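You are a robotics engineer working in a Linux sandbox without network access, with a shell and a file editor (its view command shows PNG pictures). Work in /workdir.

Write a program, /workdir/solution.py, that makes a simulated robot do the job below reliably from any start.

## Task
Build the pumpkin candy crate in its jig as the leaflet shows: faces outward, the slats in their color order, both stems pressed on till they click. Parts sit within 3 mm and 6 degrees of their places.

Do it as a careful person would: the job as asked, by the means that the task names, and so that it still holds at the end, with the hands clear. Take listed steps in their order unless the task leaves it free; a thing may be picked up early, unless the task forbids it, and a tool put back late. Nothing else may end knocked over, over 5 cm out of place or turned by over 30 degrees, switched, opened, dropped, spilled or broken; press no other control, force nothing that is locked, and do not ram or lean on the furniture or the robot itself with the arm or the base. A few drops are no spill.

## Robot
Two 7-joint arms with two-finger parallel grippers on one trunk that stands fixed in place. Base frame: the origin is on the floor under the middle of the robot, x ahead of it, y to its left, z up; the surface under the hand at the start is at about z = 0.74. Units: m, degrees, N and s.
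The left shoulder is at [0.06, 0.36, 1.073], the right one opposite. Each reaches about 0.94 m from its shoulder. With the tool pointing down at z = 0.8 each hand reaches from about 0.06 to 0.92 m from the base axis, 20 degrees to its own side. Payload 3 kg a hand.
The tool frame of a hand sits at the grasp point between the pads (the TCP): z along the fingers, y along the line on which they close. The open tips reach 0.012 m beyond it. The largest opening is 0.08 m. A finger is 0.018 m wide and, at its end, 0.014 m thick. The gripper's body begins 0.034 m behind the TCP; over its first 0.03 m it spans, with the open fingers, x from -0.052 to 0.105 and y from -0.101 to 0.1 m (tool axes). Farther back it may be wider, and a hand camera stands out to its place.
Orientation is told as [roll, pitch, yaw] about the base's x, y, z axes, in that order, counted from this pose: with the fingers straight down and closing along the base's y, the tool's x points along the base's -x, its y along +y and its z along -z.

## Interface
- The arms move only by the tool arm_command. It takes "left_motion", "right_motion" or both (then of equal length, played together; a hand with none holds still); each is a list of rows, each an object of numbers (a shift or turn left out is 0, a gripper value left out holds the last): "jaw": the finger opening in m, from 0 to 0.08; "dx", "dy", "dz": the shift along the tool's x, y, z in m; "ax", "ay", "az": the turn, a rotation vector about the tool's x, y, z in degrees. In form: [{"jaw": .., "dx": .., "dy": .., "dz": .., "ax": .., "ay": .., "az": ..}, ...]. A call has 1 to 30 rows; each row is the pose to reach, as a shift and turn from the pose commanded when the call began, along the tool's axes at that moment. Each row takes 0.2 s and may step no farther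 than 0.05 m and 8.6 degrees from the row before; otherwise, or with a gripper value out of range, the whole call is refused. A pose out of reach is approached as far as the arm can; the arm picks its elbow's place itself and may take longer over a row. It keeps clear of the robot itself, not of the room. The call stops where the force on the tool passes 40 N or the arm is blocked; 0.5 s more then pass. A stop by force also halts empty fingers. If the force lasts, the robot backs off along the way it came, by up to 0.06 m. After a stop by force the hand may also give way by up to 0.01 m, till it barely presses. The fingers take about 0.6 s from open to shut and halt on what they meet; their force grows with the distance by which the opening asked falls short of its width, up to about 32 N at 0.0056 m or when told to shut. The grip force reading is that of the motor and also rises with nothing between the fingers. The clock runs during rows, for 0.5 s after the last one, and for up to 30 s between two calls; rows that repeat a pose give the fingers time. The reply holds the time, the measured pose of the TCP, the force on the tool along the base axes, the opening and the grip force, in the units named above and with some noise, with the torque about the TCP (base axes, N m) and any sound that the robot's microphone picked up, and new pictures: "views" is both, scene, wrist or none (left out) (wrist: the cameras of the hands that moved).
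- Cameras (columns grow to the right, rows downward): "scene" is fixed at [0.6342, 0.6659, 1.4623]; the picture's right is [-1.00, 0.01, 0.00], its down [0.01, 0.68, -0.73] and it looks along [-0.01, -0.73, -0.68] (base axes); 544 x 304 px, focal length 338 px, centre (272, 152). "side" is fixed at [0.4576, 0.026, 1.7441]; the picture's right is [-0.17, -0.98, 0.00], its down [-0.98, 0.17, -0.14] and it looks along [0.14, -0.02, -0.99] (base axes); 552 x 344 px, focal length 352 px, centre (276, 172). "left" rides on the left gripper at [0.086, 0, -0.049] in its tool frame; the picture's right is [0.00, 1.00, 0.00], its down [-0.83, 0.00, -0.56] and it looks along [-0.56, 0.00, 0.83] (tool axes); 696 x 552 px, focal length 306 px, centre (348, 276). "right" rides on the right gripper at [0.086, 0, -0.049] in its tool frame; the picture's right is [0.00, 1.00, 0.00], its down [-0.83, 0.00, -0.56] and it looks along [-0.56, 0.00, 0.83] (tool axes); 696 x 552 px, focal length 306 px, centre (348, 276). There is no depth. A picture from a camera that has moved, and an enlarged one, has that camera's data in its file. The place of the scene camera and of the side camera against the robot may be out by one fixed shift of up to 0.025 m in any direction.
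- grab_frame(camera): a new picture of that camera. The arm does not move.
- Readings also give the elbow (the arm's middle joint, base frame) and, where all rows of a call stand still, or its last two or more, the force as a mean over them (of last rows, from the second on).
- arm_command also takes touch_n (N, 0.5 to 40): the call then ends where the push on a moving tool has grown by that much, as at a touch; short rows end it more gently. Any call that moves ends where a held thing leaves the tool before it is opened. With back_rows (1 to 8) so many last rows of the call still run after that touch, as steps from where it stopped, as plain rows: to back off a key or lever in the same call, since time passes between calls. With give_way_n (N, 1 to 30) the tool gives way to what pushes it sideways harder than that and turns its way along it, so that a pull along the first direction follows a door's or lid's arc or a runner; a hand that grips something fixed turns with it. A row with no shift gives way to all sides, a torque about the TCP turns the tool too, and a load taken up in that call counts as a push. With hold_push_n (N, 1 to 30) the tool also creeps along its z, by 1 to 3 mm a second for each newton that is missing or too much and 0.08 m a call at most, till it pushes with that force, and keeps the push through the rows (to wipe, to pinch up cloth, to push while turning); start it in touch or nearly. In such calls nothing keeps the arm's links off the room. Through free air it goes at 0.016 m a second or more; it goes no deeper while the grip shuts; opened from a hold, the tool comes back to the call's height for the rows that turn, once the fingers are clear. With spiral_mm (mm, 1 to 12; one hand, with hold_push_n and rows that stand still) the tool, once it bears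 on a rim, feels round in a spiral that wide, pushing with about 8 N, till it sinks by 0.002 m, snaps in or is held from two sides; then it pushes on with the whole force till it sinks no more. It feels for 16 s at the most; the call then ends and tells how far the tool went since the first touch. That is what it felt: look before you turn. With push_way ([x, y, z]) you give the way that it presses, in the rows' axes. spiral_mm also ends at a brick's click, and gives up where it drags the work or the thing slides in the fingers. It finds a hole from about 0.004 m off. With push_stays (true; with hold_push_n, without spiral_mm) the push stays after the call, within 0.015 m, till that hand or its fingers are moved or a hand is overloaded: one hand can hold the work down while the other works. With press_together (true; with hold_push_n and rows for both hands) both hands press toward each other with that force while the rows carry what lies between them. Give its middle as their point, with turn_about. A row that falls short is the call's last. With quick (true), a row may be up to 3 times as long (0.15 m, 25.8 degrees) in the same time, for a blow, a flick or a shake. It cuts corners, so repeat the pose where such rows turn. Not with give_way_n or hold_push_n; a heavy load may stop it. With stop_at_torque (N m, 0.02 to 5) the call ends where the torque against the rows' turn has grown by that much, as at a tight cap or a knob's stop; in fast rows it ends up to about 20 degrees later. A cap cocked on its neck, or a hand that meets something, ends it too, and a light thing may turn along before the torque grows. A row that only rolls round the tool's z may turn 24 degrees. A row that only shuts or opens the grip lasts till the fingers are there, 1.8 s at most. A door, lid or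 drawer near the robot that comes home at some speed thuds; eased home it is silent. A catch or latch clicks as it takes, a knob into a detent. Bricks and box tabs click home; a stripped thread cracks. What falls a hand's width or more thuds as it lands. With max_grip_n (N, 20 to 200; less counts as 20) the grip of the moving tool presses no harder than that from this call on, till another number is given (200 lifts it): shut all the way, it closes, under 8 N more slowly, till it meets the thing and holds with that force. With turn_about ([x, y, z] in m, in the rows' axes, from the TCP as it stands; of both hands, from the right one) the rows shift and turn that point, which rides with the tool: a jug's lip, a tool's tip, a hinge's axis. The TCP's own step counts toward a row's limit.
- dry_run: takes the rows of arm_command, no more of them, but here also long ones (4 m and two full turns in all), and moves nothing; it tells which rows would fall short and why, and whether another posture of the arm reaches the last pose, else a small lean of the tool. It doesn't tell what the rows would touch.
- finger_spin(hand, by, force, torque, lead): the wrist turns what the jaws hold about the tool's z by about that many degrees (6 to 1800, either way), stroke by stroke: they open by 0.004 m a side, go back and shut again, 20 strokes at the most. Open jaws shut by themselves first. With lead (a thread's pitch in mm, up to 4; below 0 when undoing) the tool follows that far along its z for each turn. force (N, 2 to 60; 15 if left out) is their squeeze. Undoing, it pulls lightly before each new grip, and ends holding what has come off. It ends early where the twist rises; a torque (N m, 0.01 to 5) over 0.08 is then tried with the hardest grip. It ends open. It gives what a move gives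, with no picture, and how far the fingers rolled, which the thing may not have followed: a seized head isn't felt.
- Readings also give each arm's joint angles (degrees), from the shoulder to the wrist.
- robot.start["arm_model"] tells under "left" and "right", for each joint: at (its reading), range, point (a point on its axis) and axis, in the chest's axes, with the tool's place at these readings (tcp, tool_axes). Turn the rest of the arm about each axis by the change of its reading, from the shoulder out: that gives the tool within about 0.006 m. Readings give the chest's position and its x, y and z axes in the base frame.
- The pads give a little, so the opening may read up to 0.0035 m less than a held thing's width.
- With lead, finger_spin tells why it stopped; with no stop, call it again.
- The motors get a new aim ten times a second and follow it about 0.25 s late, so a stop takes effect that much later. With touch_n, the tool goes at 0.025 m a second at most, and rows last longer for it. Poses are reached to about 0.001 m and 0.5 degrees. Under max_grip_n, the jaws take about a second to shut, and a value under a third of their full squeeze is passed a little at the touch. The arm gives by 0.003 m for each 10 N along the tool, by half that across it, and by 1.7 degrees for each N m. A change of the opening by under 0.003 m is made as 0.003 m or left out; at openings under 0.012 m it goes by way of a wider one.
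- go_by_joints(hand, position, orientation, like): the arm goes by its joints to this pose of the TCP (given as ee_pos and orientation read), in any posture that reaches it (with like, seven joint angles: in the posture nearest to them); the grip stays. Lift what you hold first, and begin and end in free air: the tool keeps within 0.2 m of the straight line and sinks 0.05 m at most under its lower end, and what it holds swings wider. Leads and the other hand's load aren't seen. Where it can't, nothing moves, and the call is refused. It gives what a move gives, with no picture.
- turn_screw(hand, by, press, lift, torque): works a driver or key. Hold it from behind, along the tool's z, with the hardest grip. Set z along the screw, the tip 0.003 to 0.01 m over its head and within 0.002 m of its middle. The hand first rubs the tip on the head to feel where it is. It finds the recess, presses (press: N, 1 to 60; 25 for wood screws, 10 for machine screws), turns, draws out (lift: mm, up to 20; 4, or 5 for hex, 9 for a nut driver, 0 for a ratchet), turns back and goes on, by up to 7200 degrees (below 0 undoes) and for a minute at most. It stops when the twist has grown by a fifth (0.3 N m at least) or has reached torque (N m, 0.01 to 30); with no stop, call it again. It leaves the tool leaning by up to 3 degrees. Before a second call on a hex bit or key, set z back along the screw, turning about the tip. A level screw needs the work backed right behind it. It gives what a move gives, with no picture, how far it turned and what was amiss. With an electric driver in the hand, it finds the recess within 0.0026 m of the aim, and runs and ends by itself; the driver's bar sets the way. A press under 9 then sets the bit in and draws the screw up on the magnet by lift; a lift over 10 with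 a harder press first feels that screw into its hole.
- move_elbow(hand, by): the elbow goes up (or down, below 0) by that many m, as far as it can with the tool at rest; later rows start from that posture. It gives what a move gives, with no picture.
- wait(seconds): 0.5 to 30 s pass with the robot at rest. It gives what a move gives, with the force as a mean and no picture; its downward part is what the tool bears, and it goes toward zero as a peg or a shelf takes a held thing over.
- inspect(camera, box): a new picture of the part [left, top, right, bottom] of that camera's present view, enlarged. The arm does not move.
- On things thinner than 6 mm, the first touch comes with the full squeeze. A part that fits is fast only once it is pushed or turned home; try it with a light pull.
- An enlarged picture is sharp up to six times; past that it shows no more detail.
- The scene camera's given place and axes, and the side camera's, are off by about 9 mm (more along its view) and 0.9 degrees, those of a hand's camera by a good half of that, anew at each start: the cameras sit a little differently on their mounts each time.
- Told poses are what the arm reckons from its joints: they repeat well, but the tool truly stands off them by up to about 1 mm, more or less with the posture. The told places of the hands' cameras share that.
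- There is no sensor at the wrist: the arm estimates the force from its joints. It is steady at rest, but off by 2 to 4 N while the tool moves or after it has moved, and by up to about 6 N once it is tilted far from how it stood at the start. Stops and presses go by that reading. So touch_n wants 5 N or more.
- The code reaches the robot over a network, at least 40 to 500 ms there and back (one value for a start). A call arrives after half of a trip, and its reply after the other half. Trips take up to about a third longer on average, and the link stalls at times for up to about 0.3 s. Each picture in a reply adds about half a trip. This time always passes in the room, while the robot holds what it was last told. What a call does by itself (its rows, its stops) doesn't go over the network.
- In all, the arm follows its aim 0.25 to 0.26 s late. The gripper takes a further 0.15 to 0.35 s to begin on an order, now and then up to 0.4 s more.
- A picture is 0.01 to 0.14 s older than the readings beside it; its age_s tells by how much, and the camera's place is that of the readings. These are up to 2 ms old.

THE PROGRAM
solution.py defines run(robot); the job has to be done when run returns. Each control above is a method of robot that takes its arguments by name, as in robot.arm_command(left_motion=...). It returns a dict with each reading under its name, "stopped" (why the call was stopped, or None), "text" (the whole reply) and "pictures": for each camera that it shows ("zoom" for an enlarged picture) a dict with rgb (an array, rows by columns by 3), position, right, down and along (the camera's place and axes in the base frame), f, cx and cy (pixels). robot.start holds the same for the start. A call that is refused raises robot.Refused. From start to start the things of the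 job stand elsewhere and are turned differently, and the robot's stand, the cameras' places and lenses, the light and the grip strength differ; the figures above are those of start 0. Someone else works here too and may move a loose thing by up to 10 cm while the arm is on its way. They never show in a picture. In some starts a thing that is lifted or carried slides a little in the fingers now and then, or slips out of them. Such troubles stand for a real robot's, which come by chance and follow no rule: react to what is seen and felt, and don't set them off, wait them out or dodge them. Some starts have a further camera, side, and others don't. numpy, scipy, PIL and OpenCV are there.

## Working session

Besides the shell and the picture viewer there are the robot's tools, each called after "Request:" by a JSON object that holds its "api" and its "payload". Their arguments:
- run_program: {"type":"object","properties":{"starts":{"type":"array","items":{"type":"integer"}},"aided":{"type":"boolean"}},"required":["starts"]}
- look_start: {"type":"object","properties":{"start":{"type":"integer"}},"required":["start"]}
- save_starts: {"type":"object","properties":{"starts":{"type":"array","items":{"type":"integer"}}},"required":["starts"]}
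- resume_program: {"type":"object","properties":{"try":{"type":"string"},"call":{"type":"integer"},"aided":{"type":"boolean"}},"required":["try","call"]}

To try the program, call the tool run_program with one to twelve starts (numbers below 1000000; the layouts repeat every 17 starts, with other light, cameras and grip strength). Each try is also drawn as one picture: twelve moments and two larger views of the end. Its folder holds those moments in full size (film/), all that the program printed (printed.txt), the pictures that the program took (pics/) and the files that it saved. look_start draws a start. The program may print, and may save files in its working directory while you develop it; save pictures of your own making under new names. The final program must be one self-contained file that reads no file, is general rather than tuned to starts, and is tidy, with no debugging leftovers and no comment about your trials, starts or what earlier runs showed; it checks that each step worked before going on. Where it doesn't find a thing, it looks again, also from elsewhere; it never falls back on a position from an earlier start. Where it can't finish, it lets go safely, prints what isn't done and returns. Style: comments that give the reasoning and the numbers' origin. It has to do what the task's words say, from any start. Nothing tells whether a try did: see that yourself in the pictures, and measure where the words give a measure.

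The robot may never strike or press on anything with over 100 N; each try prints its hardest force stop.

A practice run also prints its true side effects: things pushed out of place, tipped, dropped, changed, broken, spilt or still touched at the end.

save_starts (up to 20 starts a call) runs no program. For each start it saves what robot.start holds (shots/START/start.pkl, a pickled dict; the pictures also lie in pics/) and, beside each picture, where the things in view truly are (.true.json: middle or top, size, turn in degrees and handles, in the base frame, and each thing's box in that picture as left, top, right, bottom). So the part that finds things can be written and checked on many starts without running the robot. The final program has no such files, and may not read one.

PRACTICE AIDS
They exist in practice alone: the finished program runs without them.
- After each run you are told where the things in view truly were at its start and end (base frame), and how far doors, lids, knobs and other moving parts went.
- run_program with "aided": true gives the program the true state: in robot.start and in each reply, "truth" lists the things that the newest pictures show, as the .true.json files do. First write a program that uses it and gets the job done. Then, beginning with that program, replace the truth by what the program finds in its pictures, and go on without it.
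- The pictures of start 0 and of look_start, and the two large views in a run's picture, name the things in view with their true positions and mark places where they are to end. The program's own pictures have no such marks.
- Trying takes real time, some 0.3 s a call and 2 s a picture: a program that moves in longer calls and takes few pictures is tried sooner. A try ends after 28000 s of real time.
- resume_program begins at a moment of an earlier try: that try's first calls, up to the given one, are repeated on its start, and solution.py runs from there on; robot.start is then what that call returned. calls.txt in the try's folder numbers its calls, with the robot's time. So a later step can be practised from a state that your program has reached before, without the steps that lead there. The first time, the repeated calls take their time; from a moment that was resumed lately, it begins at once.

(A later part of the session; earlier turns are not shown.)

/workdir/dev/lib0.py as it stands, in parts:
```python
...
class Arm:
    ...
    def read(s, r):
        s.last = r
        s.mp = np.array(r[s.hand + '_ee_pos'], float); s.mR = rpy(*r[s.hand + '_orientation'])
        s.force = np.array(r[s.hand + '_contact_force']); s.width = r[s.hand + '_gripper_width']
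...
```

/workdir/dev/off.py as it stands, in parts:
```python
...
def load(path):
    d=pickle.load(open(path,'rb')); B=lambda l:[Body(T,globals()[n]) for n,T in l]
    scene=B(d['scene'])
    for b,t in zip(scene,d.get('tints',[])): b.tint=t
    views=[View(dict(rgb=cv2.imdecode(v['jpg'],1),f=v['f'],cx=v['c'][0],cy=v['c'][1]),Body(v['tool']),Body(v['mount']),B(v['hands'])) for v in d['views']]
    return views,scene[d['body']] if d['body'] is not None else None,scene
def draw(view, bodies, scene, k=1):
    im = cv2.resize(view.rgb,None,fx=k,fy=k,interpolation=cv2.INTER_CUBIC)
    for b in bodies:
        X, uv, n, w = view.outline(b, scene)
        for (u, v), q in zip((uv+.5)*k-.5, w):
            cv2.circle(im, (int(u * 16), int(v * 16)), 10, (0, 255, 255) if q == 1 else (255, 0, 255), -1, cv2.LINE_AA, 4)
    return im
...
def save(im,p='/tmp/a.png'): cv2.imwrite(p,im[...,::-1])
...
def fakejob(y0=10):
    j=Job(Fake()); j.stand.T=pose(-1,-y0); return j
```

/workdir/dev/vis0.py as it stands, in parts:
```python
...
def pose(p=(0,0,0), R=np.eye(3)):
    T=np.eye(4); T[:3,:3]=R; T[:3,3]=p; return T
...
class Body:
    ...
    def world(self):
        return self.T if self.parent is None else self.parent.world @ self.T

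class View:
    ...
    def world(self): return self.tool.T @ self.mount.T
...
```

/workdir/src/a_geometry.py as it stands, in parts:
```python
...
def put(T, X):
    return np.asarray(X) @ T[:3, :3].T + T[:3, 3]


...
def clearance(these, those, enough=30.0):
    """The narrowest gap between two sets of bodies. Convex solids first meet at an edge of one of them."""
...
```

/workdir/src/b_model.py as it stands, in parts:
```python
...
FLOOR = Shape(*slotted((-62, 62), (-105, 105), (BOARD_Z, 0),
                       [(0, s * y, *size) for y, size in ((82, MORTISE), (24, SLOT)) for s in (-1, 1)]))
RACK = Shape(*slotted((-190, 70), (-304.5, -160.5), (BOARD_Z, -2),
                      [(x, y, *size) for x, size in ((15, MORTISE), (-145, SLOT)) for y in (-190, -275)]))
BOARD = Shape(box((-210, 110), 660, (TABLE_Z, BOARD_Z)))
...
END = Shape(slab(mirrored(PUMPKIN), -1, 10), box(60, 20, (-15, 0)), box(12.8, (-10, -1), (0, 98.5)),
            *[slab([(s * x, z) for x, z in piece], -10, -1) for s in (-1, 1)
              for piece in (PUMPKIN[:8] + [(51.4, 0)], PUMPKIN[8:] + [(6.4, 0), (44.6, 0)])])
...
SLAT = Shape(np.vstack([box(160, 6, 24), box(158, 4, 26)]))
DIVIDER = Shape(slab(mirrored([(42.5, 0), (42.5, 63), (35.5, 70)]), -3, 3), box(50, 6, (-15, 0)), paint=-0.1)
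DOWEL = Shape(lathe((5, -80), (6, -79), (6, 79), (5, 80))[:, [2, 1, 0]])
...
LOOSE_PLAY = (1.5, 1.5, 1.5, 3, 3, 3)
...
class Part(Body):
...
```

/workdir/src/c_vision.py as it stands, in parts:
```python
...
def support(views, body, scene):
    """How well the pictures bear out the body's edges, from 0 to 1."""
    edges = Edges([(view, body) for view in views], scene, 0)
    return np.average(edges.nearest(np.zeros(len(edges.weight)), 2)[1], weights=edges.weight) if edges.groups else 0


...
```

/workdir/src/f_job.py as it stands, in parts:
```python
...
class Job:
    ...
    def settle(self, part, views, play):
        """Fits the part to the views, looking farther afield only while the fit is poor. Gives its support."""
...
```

```bash
cd /workdir; awk '/call 381 PLAN/,/call 520 LAY/' runs/024_start27/log.txt | cut -c9-220
```

```text
call 381 PLAN divider right cost 7.6 drop 8 w 6 grip [0.0, 0.0, 73.0, 0.0, -0.0, 180.0] from [-1.6, -20.6, 87.9, -0.0, 0.1, 10.1] to [0.0, 24.0, 81.0, 0.0, -0.0, -0.0] slack 55 35
  v068 sup 0.70 divider [-1.2, -20.5, 14.9, -0.0, -0.1, -169.8] bias [-0.9 -0.6  0.3]
call 389 insert divider right cost 7.9 drop 8 w 6 grip [-0.0, -0.0, 73.0, 0.0, -0.0, 180.0] from [-1.1, -20.0, 113.3, -0.0, -0.0, 10.4] to [0.0, 24.0, 81.0, 0.0, -0.0, -0.0] slack 55 35
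  v069 sup 0.33 divider [0.3, 22.6, 106.5, 0.4, -0.2, 179.9] bias [ 0.6 -1.   0.9] [-0.8 -0.7  0.7]
    off seat [  0.3  -1.4 106.5  -0.4   0.2  -0.1] in hand [0.2 0.  0.7 0.4 0.2 0.2] w 5.3 F [ 1.71 -0.2  -0.69]
  v070 sup 0.33 divider [0.2, 23.6, 96.9, 0.1, 0.0, 179.9] bias [ 0.4 -1.   1.4] [-0.8 -0.6  0.8]
    off seat [ 0.2 -0.4 96.9 -0.1 -0.  -0.1] in hand [0.1 0.  0.8 0.5 0.1 0.2] w 5.3 F [ 1.24 -0.1  -0.52]
  v071 sup 0.33 divider [0.3, 23.5, 96.8, 0.0, -0.0, 179.9] bias [ 0.5 -0.9  1.5] [-0.7 -0.5  0.8]
    off seat [ 0.3 -0.5 96.8 -0.   0.  -0.1] in hand [-0.1  0.   0.9  0.6  0.2  0.3] w 5.3 F [ 1.32 -0.04 -0.47]
  v072 sup 0.46 divider [-0.8, 24.1, 18.3, 0.4, -0.0, -179.7] bias [-0.6 -0.8  2. ] [-0.6 -0.4  0.9]
    off seat [-0.8  0.1 18.3 -0.4  0.   0.3] in hand [ 0.6  0.1  0.5  0.6  0.4 -0.1] w 5.3 F [ 1.19  0.93 -1.96]
  v073 sup 0.46 divider [-0.3, 24.7, 18.5, -0.3, 0.3, -179.7] bias [-0.6 -1.2  1.7] [-0.5 -0.5  0.8]
    off seat [-0.3  0.7 18.5  0.3 -0.3  0.3] in hand [ 0.6  0.2  0.5  0.6  0.3 -0.1] w 5.3 F [ 0.65  0.85 -1.87]
  v074 sup 0.46 divider [0.6, 23.9, 17.5, -0.1, -0.4, 179.7] bias [-0.5 -1.4  1.5] [-0.5 -0.4  0.9]
    off seat [ 0.6 -0.1 17.5  0.1  0.4 -0.3] in hand [0.2 0.1 0.5 0.6 0.6 0.1] w 5.3 F [ 0.78  1.13 -1.87]
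  v075 sup 0.45 divider [0.9, 24.4, 14.4, -0.1, -0.2, 179.8] bias [-0.4 -1.8  1.2] [-0.4 -0.5  0.7]
    off seat [ 0.9  0.4 14.4  0.1  0.2 -0.2] in hand [ 0.3  0.1  0.5  0.8  0.6 -0. ] w 5.3 F [-0.48  1.32  7.26]
  v076 sup 0.45 divider [0.3, 24.0, 18.5, -0.1, -0.3, 179.8] bias [-0.7 -1.6  1.6] [-0.6 -0.5  0.7]
    off seat [ 0.3  0.  18.5  0.1  0.3 -0.2] in hand [ 0.4  0.1  0.5  0.7  0.5 -0.1] w 5.3 F [ 0.81  1.37 -2.03]
  v077 sup 0.45 divider [0.5, 23.5, 18.4, 0.4, -0.1, 179.7] bias [-0.6 -1.8  1.6] [-0.7 -0.5  0.8]
    off seat [ 0.5 -0.5 18.4 -0.4  0.1 -0.3] in hand [0.3 0.1 0.5 0.7 0.5 0.1] w 5.3 F [ 0.8   1.29 -1.74]
  v078 sup 0.45 divider [-0.1, 24.1, 17.6, -0.2, 0.1, -179.8] bias [-0.8 -1.9  1.8] [-0.4 -0.3  0.8]
    off seat [-0.1  0.1 17.6  0.2 -0.1  0.2] in hand [0.1 0.1 0.6 0.8 0.5 0.1] w 5.3 F [ 1.43  1.28 -1.44]
  v079 sup 0.49 divider [7.7, 24.8, 14.1, 0.0, -0.1, -179.7] bias [-0.8 -2.4  1.9] [-0.4 -0.4  0.8]
    off seat [ 7.7  0.8 14.1 -0.   0.1  0.3] in hand [-7.5  0.2  0.6  1.   0.8  0. ] w 5.3 F [-1.67  1.12  8.78]
  v080 sup 0.45 divider [7.4, 23.7, 19.0, 0.2, -0.0, -179.7] bias [-1.  -2.3  2.4] [-0.4 -0.5  0.9]
    off seat [ 7.4 -0.3 19.  -0.2  0.   0.3] in hand [-7.7  0.2  0.7  1.2  0.7 -0. ] w 5.3 F [ 0.58  1.27 -1.15]
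  v081 sup 0.43 divider [7.0, 23.3, 19.7, 0.1, 0.6, 179.4] bias [-1.1  3.3 -0.6] [-3.  -0.3 -0.1]
    off seat [ 7.  -0.7 19.7 -0.1 -0.6 -0.6] in hand [-9.   0.1  1.9  1.2  0.   0.2] w 5.3 F [5.88 1.36 0.53]
  v082 sup 0.52 divider [-0.2, 26.0, 20.8, 0.0, 2.1, -179.8] bias [-0.4 -0.3 -0.8] [-1.1  1.3 -2.8]
    off seat [-0.2  2.  20.8 -0.  -2.1  0.2] in hand [-8.3  0.   2.3  1.3 -1.7  0.3] w 5.3 F [5.44 0.39 1.  ]
  v083 sup 0.49 divider [0.8, 23.4, 17.3, -0.3, 0.9, 179.3] bias [-0.5  0.5 -0.4] [-0.9  0.7 -2.9]
    off seat [ 0.8 -0.6 17.3  0.3 -0.9 -0.7] in hand [-8.6 -0.   2.4  1.2 -3.   0.5] w 5.3 F [3.9  0.89 0.59]
  v084 sup 0.52 divider [4.2, 23.7, 18.4, 0.2, 3.4, -179.7] bias [-0.7  0.6 -0.7] [-0.6  0.5 -2.6]
    off seat [ 4.2 -0.3 18.4 -0.2 -3.4  0.3] in hand [-8.5  0.   0.9  1.1 -6.2  0.5] w 5.3 F [ 4.4   1.09 -0.41]
  v085 sup 0.52 divider [4.2, 23.9, 18.3, -0.4, 3.1, 179.6] bias [-0.5  0.8 -0.3] [-0.7  0.4 -2.9]
    off seat [ 4.2 -0.1 18.3  0.4 -3.1 -0.4] in hand [-8.4 -0.   0.8  1.  -9.4  0.5] w 5.3 F [ 5.71  0.93 -0.45]
  v086 sup 0.53 divider [3.7, 24.8, 19.3, -0.1, 3.5, -179.6] bias [-0.9  0.9 -0.8] [-1.   0.4 -2.2]
    off seat [ 3.7  0.8 19.3  0.1 -3.5  0.4] in hand [ -7.3   0.1  -0.5   0.8 -12.8   0.3] w 5.3 F [ 6.06  0.73 -0.92]
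call 445 TROUBLE it will not line up
with the divider: it will not line up.
  regroup [750.9, -39.9, 768.8, 0.0, 0.0, -0.0]
call 451 insert divider right cost 18.7 drop 10 w 6 grip [7.2, 0.1, 74.2, 0.9, 12.8, -179.6] from [-214.1, -325.4, 394.5, 0.3, -10.4, 59.7] to [7.2, 24.1, 84.2, 0.9, 12.8, -179.6] slack 249 66
  v087 sup 0.42 divider [4.9, 23.1, 108.5, -1.0, 1.9, 0.0] bias [-0.5  0.5  0.7] [ 1.2  1.  -0.1]
    off seat [  4.9  -0.9 108.5  -1.    1.9   0.1] in hand [ 8.1 -0.1  1.4 -1.1 -1.7 -0.2] w 5.3 F [ 1.6   0.55 -0.15]
  v088 sup 0.41 divider [1.1, 24.2, 97.3, -0.2, -0.3, 0.3] bias [-1.   0.3  0.9] [1.2 0.7 0.3]
    off seat [ 1.1  0.2 97.3 -0.2 -0.3  0.3] in hand [ 8.4 -0.1  1.2 -1.2 -1.5 -0.5] w 5.3 F [ 2.61  2.13 -0.37]
  v089 sup 0.41 divider [-0.1, 23.6, 97.2, 0.1, 0.4, 0.2] bias [-1.   0.3  0.7] [1.2 0.7 0.1]
    off seat [-0.1 -0.4 97.2  0.1  0.4  0.2] in hand [ 8.4 -0.1  1.2 -1.1 -1.5 -0.4] w 5.3 F [ 2.22  1.99 -0.27]
  v090 sup 0.52 divider [1.8, 24.3, 18.3, -0.5, -1.6, 0.3] bias [-1.5  0.3 -0.1] [ 0.4 -0.1  0.5]
    off seat [ 1.8  0.3 18.3 -0.5 -1.6  0.3] in hand [ 9.3  0.   0.1 -1.1 -0.5 -0.7] w 5.3 F [ 1.88  0.99 -0.11]
  v091 sup 0.54 divider [0.1, 23.9, 18.2, 0.2, -0.2, 0.2] bias [-1.4  0.   0. ] [0.4 0.1 0.3]
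    off seat [ 0.1 -0.1 18.2  0.2 -0.2  0.2] in hand [ 9.2  0.   0.1 -1.  -0.6 -0.6] w 5.3 F [ 2.23  1.11 -0.92]
  v092 sup 0.53 divider [0.8, 24.4, 14.8, 0.2, 0.1, 0.2] bias [-1.4 -0.1 -0.1] [0.3 0.2 0.5]
    off seat [ 0.8  0.4 14.8  0.2  0.1  0.2] in hand [ 9.3  0.  -0.  -1.1 -0.9 -0.6] w 5.3 F [1.86 0.47 7.25]
  v093 sup 0.52 divider [-1.0, 24.0, 20.4, 0.1, 0.7, -0.0] bias [-1.   0.1 -0. ] [0.6 0.2 0.4]
    off seat [-1.   0.  20.4  0.1  0.7 -0. ] in hand [ 9.3 -0.  -0.2 -1.1 -1.5 -0.4] w 5.3 F [ 1.97  0.47 -0.55]
  v094 sup 0.54 divider [-0.0, 24.3, 17.9, 0.3, -0.1, 0.1] bias [-1.4  0.1 -0.1] [0.7 0.3 0.3]
    off seat [-0.   0.3 17.9  0.3 -0.1  0.1] in hand [ 9.2 -0.   0.  -1.1 -1.1 -0.5] w 5.3 F [1.9  0.57 0.07]
  v095 sup 0.53 divider [-0.4, 24.6, 15.2, 0.3, 0.6, -0.1] bias [-1.   0.  -0.5] [0.5 0.3 0.5]
    off seat [-0.4  0.6 15.2  0.3  0.6 -0.1] in hand [ 9.2 -0.1 -0.4 -1.1 -2.2 -0.4] w 5.3 F [ 1.55 -0.39  7.4 ]
  v096 sup 0.51 divider [-0.8, 24.4, 20.1, 0.2, 0.8, -0.1] bias [-1.   0.3 -0.5] [0.7 0.2 0.3]
    off seat [-0.8  0.4 20.1  0.2  0.8 -0.1] in hand [ 9.2 -0.  -0.3 -1.2 -1.9 -0.4] w 5.3 F [ 2.03  0.82 -0.19]
  v097 sup 0.50 divider [0.3, 24.2, 17.9, 0.1, -0.2, -0.0] bias [-1.1  0.1 -0.6] [0.5 0.2 0.4]
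    off seat [ 0.3  0.2 17.9  0.1 -0.2 -0. ] in hand [ 9.2 -0.  -0.3 -1.1 -1.8 -0.4] w 5.3 F [ 1.77  0.7  -0.32]
  v098 sup 0.53 divider [0.0, 24.2, 15.4, 0.2, 0.3, -0.0] bias [-0.8  0.1 -0.9] [0.6 0.4 0.4]
    off seat [ 0.   0.2 15.4  0.2  0.3 -0. ] in hand [ 9.3 -0.  -0.5 -1.  -2.6 -0.5] w 5.3 F [2.1  0.57 7.17]
  v099 sup 0.50 divider [-0.6, 24.1, 19.7, 0.4, 0.3, -0.1] bias [-0.8 -0.  -0.8] [0.4 0.4 0.4]
    off seat [-0.6  0.1 19.7  0.4  0.3 -0.1] in hand [ 9.3 -0.  -0.6 -0.8 -2.6 -0.4] w 5.3 F [ 2.18  0.1  -1.17]
  v100 sup 0.50 divider [-0.7, 23.8, 18.5, 0.1, 0.3, -0.2] bias [-0.8 -0.  -0.9] [0.5 0.3 0.5]
    off seat [-0.7 -0.2 18.5  0.1  0.3 -0.2] in hand [ 9.2 -0.  -0.5 -0.7 -2.7 -0.3] w 5.3 F [ 1.78  0.53 -0.75]
  v101 sup 0.52 divider [0.5, 24.3, 18.0, 0.0, -0.3, -0.1] bias [-0.9 -0.  -0.8] [0.5 0.4 0.6]
    off seat [ 0.5  0.3 18.   0.  -0.3 -0.1] in hand [ 9.1 -0.  -0.4 -0.6 -2.8 -0.3] w 5.3 F [ 2.14  0.14 -1.23]
  v102 sup 0.50 divider [0.3, 24.2, 18.1, -0.1, -0.1, 0.3] bias [-0.8  0.  -0.9] [0.5 0.3 0.5]
    off seat [ 0.3  0.2 18.1 -0.1 -0.1  0.3] in hand [ 9.2  0.  -0.4 -0.5 -2.7 -0.2] w 5.3 F [ 2.23  0.14 -1.13]
   touch right [-1.67 -0.52 10.39]
  v103 sup 0.51 divider [0.4, 25.0, 16.7, -0.2, -0.1, 0.4] bias [-0.9  0.  -1. ] [0.4 0.4 0.3]
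    off seat [ 0.4  1.  16.7 -0.2 -0.1  0.4] in hand [ 9.1  0.  -0.3 -0.5 -2.4 -0.2] w 5.3 F [-1.67 -0.52 10.39]
  v104 sup 0.50 divider [1.1, 24.8, 24.3, -0.3, -0.6, 0.5] bias [-2.   0.1 -0.3] [0.4 0.5 0.4]
    off seat [ 1.1  0.8 24.3 -0.3 -0.6  0.5] in hand [ 9.4  0.  -0.6 -0.7 -2.3 -0.3] w 5.3 F [ 1.66  0.1  -1.08]
call 508 TROUBLE it will not go in
with the divider: it will not go in.
  regroup [750.9, -39.9, 768.8, 0.0, 0.0, -0.0]
call 520 LAY [-124.2, 23.7, 130.1, 0.2, -10.7, 60.0]
```

```bash
cd /workdir; python3 -c "
import cv2,numpy as np
ims=[cv2.imread(f'runs/024_start27/v{n:03d}.jpg') for n in (72,79)]
cv2.imwrite('/tmp/a.png',np.vstack(ims))"
```

```text
(no output)
```

View /tmp/a.png

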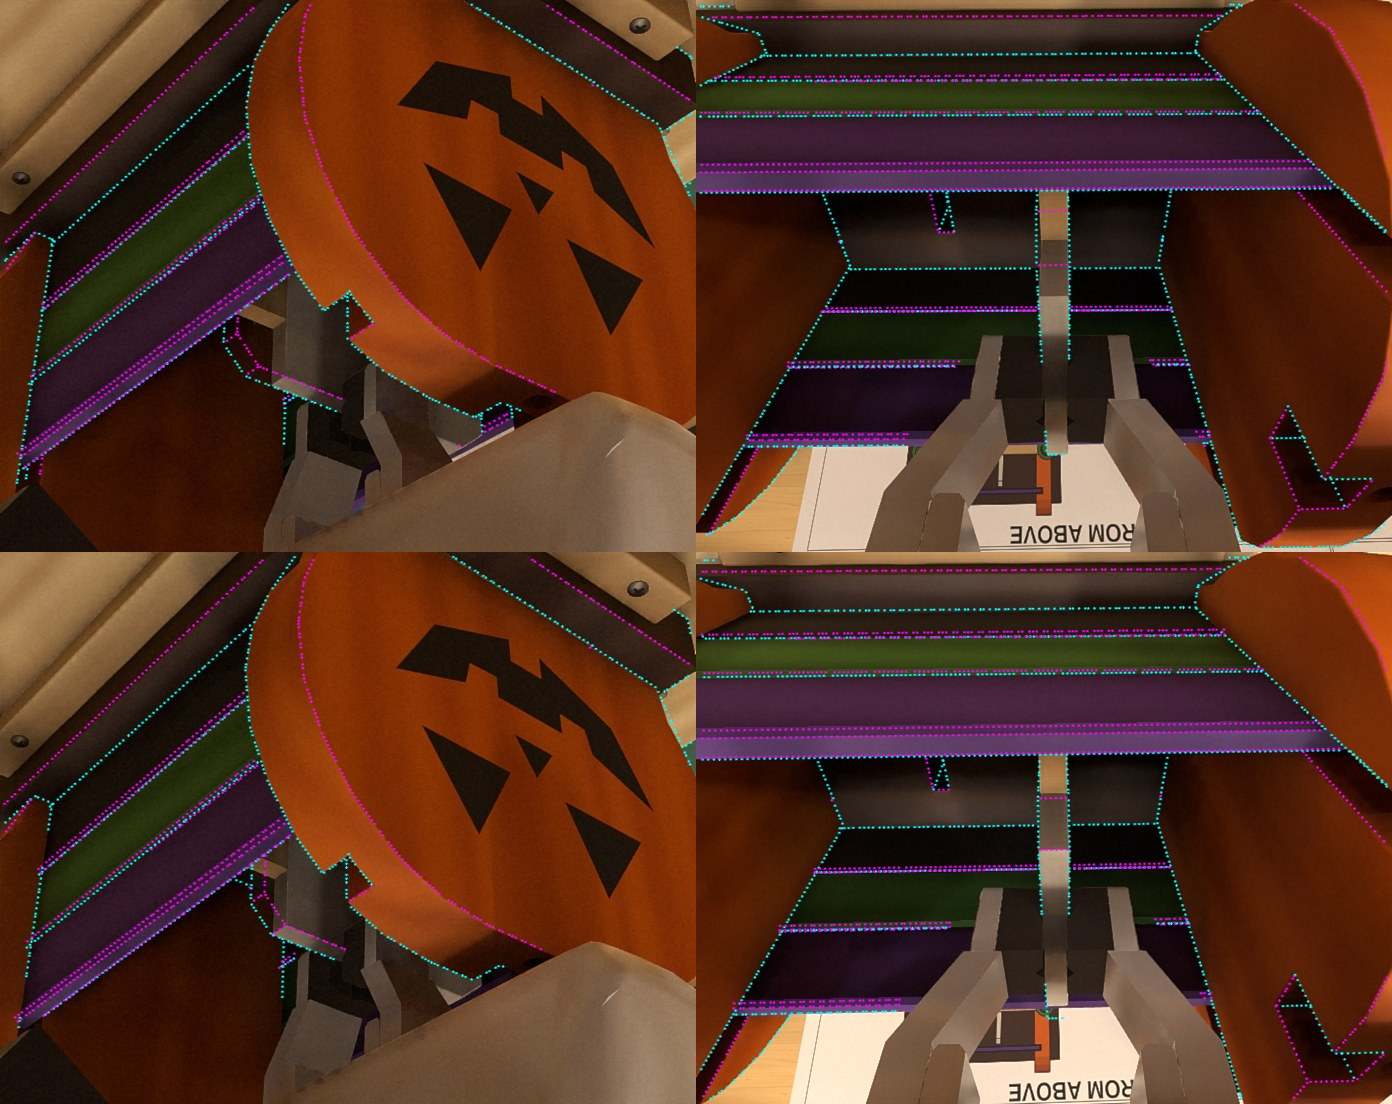

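```bash
cd /workdir; cat dev/off.py dev/rec.py; awk '/call 361 FIND/,/call 381 PLAN/' runs/024_start27/log.txt | cut -c9-160; awk '/call 520 FIND/,/call 585 PLAN/' runs/024_start27/log.txt | cut -c9-160
```

```text
import sys,glob,pickle,time
exec(''.join(open(f).read() for f in sorted(glob.glob('/workdir/src/*.py'))))
np.set_printoptions(precision=2, suppress=True, linewidth=200)
def six(T): return np.r_[T[:3, 3], Rotation.from_matrix(T[:3, :3]).as_euler('xyz', degrees=True)].round(1).tolist()
def load(path):
    d=pickle.load(open(path,'rb')); B=lambda l:[Body(T,globals()[n]) for n,T in l]
    scene=B(d['scene'])
    for b,t in zip(scene,d.get('tints',[])): b.tint=t
    views=[View(dict(rgb=cv2.imdecode(v['jpg'],1),f=v['f'],cx=v['c'][0],cy=v['c'][1]),Body(v['tool']),Body(v['mount']),B(v['hands'])) for v in d['views']]
    return views,scene[d['body']] if d['body'] is not None else None,scene
def draw(view, bodies, scene, k=1):
    im = cv2.resize(view.rgb,None,fx=k,fy=k,interpolation=cv2.INTER_CUBIC)
    for b in bodies:
        X, uv, n, w = view.outline(b, scene)
        for (u, v), q in zip((uv+.5)*k-.5, w):
            cv2.circle(im, (int(u * 16), int(v * 16)), 10, (0, 255, 255) if q == 1 else (255, 0, 255), -1, cv2.LINE_AA, 4)
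    return im
def rect(view,T,xr,yr,ppm=4,grid=10,gain=1.0):
    a=np.arange(xr[0]*ppm,xr[1]*ppm)/ppm; b=np.arange(yr[1]*ppm,yr[0]*ppm,-1)/ppm
    X=np.stack(np.broadcast_arrays(a[None,:],b[:,None],0.),-1)
    im=np.clip(sample(view.rgb.astype(np.float32),view.pixels(X,T))*gain,0,255).astype(np.uint8).copy()
    for g in range(-400,400,grid):
        u=int((g-xr[0])*ppm); v=int((yr[1]-g)*ppm)
        if 0<=u<im.shape[1]: im[::4,u]=(0,255,255); cv2.putText(im,str(g),(u+2,10),0,.35,(255,255,0))
        if 0<=v<im.shape[0]: im[v,::4]=(0,255,255); cv2.putText(im,str(g),(1,v-2),0,.35,(255,255,0))
    return im
def save(im,p='/tmp/a.png'): cv2.imwrite(p,im[...,::-1])
class Fake:
    def __init__(s,n=0): s.start=pickle.load(open(f'/workdir/shots/{n}/start.pkl','rb'))
    def dry_run(s,**k): return {}
def fakejob(y0=10):
    j=Job(Fake()); j.stand.T=pose(-1,-y0); return j
exec(open('/workdir/dev/off.py').read())
j=fakejob(); cases=pickle.load(open('/workdir/dev/cases.pkl','rb'))
for n in eval(sys.argv[1]):
    p,kind,ref=cases[n]; ref=pose(*ref)
    views,b,scene=load(f'/workdir/runs/{p}.pkl')
    sc=[x for x in scene if x is not b]
    st=Part(kind.split()[-1],None); st.call(kind); j.stems=[st]*(kind=='stem'); spot=put(ref,st.middle)+(15,-10,0); t=time.time(); st.lost=True
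    j.scene=lambda *w:sc+[st]*(not st.lost and st not in w); j.landmarks=lambda:[x for x in sc if x.shape in (FLOOR,BOARD,RACK,END,SLAT,DOWEL,DIVIDER)]
    def err(T):
        k=st.kind.axis; d=np.linalg.norm(put(T,st.middle)-put(ref,st.middle))
        if k is not None:
            c=T[:3,k]@ref[:3,k]; a=np.degrees(np.arccos(np.clip(abs(c) if k==0 else c,-1,1)))
        else: a=min(apart(T@u,ref)[1] for u in st.kind.turns)
        return f'{d:.0f}/{a:.0f}'
    _s=Job.settle; log=[]
    def settle(*a):
        g=err(st.T); s=_s(j,*a); log.append(f'{g}>{err(st.T)} {s:.2f} c{clearance([st],sc):.0f}'); return s
    j.settle=settle
    s=j.recognise(st,views,spot,[pose(-155,122,-7),pose(-155,-122,-7)] if kind=='stem' else [])
    print(n,kind,'OK' if s else 'LOST',s and err(st.T),f'{time.time()-t:.0f}s |',' | '.join(log),flush=True)
    if s and len(sys.argv)>2: save(np.hstack([cv2.resize(draw(v,[st],sc+[st]),(520,412)) for v in views[:4]]))
call 361 FIND divider
   dry left  row 4 (row 4: joint 7 at its end (1 is at the shoulder); short by 0.007 m and 113.0 degrees; another posture of the arm reaches the last po
  close-ups of [-13.   7.   0.] 4
  v062 sup 0.13 divider [3.1, 23.0, 0.2, -2.6, -1.7, 5.4] bias [-0.2 -0.6  0.7] [-0.1  0.5  0.7]
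  v063 sup 0.24 divider [-0.8, -21.3, 5.0, -3.4, 0.3, 10.0] bias [-0.2 -0.6  0.7] [-0.   0.6  0.7]
  v064 sup 0.19 divider [-18.4, -40.4, 0.7, -68.9, -14.2, -1.7] bias [-0.2 -0.7  0.9] [0.  0.6 0.8]
  v065 sup 0.16 divider [7.9, 8.5, 16.5, 46.8, 31.9, -28.1] bias [-0.1 -0.7  0.8] [0.1 0.5 0.8]
  v066 sup 0.55 divider [-1.8, -20.6, 14.4, 0.0, -0.2, -169.9] bias [-0.1 -0.7  0.8] [0.1 0.6 0.7]
  v067 sup 0.55 divider [-1.8, -20.6, 14.9, 0.0, -0.1, -169.9] bias [-0.2 -0.6  0.7] [-0.3  0.7  0.5]
  found [-1.8, -20.6, 14.9, 0.0, -0.1, -169.9] axis [0. 0. 1.]
  found centre [ -2. -21.  42.] truth [([-2.0, -20.0, 42.0], -80.0, 90)]
call 381 PLAN divider right cost 7.6 drop 8 w 6 grip [0.0, 0.0, 73.0, 0.0, -0.0, 180.0] from [-1.6, -20.6, 87.9, -0.0, 0.1, 10.1] to [0.0, 24.0, 81.0, 0
call 520 FIND divider
  close-ups of [-118.   35.    0.] 4
  v105 sup 0.16 divider [-112.3, 47.9, 2.0, 4.0, 24.3, -106.4] bias [ 0.2 -0.5 -0.7] [ 1.  -0.3 -0.5]
  v106 sup 0.22 divider [-45.0, 44.1, 77.9, 130.0, -42.9, -136.2] bias [-0.4 -0.7 -0. ] [ 1.2 -0.4 -0.6]
  v107 sup 0.14 divider [-40.8, 79.2, 8.5, 65.9, 36.4, -103.6] bias [ 0.2 -0.7 -0.4] [ 1.2 -0.3 -0.6]
  v108 sup 0.18 divider [-37.1, 74.6, 45.4, 111.4, 79.6, -82.9] bias [ 0.2 -0.7 -0.4] [ 1.2 -0.4 -0.6]
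  v109 sup 0.23 divider [-32.9, 85.4, 18.7, 142.2, -86.8, -160.8] bias [ 0.3 -0.5 -0.7] [ 1.2 -0.4 -0.6]
      J 550 left [6, -18, 0, 127, 9, 66, -57] elbow [0.0401, 0.363, 1.3989] at [0.5352, 0.2866, 1.1604] [-0.2, -10.7, -59.7]
  survey v110
  close-ups of [-105.   79.   21.] 4
  v111 sup 0.17 divider [-112.4, 49.5, 5.7, 3.7, 26.8, -106.4] bias [ 0.2 -0.1 -0.7] [ 0.2  0.  -1.3]
  v112 sup 0.15 divider [-52.4, 35.7, 14.2, 73.7, -48.5, -109.2] bias [-0.  -0.3 -0.5] [ 0.2 -0.1 -1.4]
  v113 sup 0.16 divider [-81.9, 28.4, 31.2, -128.7, 7.4, -26.2] bias [ 0.  -0.2 -0.6] [ 0.2 -0.1 -1.4]
  v114 sup 0.43 divider [-98.6, 108.4, 22.6, -83.4, -90.0, 157.7] bias [ 0.   0.1 -0.8] [ 0.3  0.1 -0.9]
  v115 sup 0.19 divider [-42.4, 50.7, 15.5, -96.5, -61.3, 80.3] bias [ 0.2 -0.2 -0.6] [ 0.3 -0.1 -1.5]
  v116 sup 0.43 divider [-98.5, 108.3, 22.3, -145.7, -89.9, -140.0] bias [ 0.1 -0.  -0.7] [ 0.5  0.  -0.5]
  found [-98.5, 108.3, 22.3, -145.7, -89.9, -140.0] axis [-0.27 -0.96 -0.  ]
  found centre [-106.   82.   22.] truth [([-111.0, 68.0, 22.0], -16.0, 90)]
      J 582 left [6, -18, 0, 126, 10, 66, -58] elbow [0.0409, 0.3619, 1.3989] at [0.5357, 0.2866, 1.1604] [-0.4, -10.8, -59.8]
call 585 PLAN divider left cost 16.0 drop 0.0 w 6 grip [39.0, 0.0, 66.5, 0.0, -65.0, 180.0] from [-116.6, 44.3, 61.3, 0.0, 25.1, -105.7] to None slack 9
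```

```bash
cd /workdir; cat > /tmp/q.py <<'E'
exec(open('/workdir/dev/off.py').read())
j=fakejob()
for p in sys.argv[1:]:
    views,b,scene=load(f'/workdir/runs/{p}.pkl')
    sc=[x for x in scene if x is not b]
    st=Part('divider',None); st.lost=False
    j.scene=lambda *w:sc+[st]*(not st.lost and st not in w); j.landmarks=lambda:[x for x in sc if x.shape in (FLOOR,BOARD,RACK,END,SLAT,DOWEL,DIVIDER)]
    out=[];tools=[v.tool.T for v in views]
    for a in (0,90,180,270):
        st.T=b.world@pose(z=27.5,pitch=a)@pose(z=-27.5)
        s0=support(views,st,j.scene())
        s=j.settle(st,views,LOOSE_PLAY); out.append((s,st.T))
        for v,t in zip(views,tools): v.tool.T=t
        print(p,a,round(s0,2),round(s,2),put(st.T,(0,0,27.5)).round(),round(clearance([st],sc),1))
    st.T=max(out,key=lambda f:f[0])[1]
    save(np.hstack([cv2.resize(draw(v,[st],sc+[st]),(520,412)) for v in views[:4]]),f'/tmp/q{sys.argv.index(p)}.png')
E
python3 /tmp/q.py 024_start27/v067 024_start27/v116; python3 -c "
import cv2,numpy as np
cv2.imwrite('/tmp/a.png',np.vstack([cv2.imread(f'/tmp/q{i}.png') for i in (1,2)]))"
```

```text
024_start27/v067 0 0.55 0.55 [ -2. -21.  42.] -0.3
024_start27/v067 90 0.49 0.49 [ -2. -21.  42.] -0.3
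024_start27/v067 180 0.48 0.48 [ -2. -21.  42.] -0.3
024_start27/v067 270 0.65 0.66 [ -2. -21.  42.] -0.3
024_start27/v116 0 0.42 0.42 [-106.   82.   22.] -0.2
024_start27/v116 90 0.39 0.39 [-106.   82.   22.] -0.1
024_start27/v116 180 0.34 0.35 [-106.   82.   22.] -0.3
024_start27/v116 270 0.35 0.35 [-106.   82.   22.] -0.5
```

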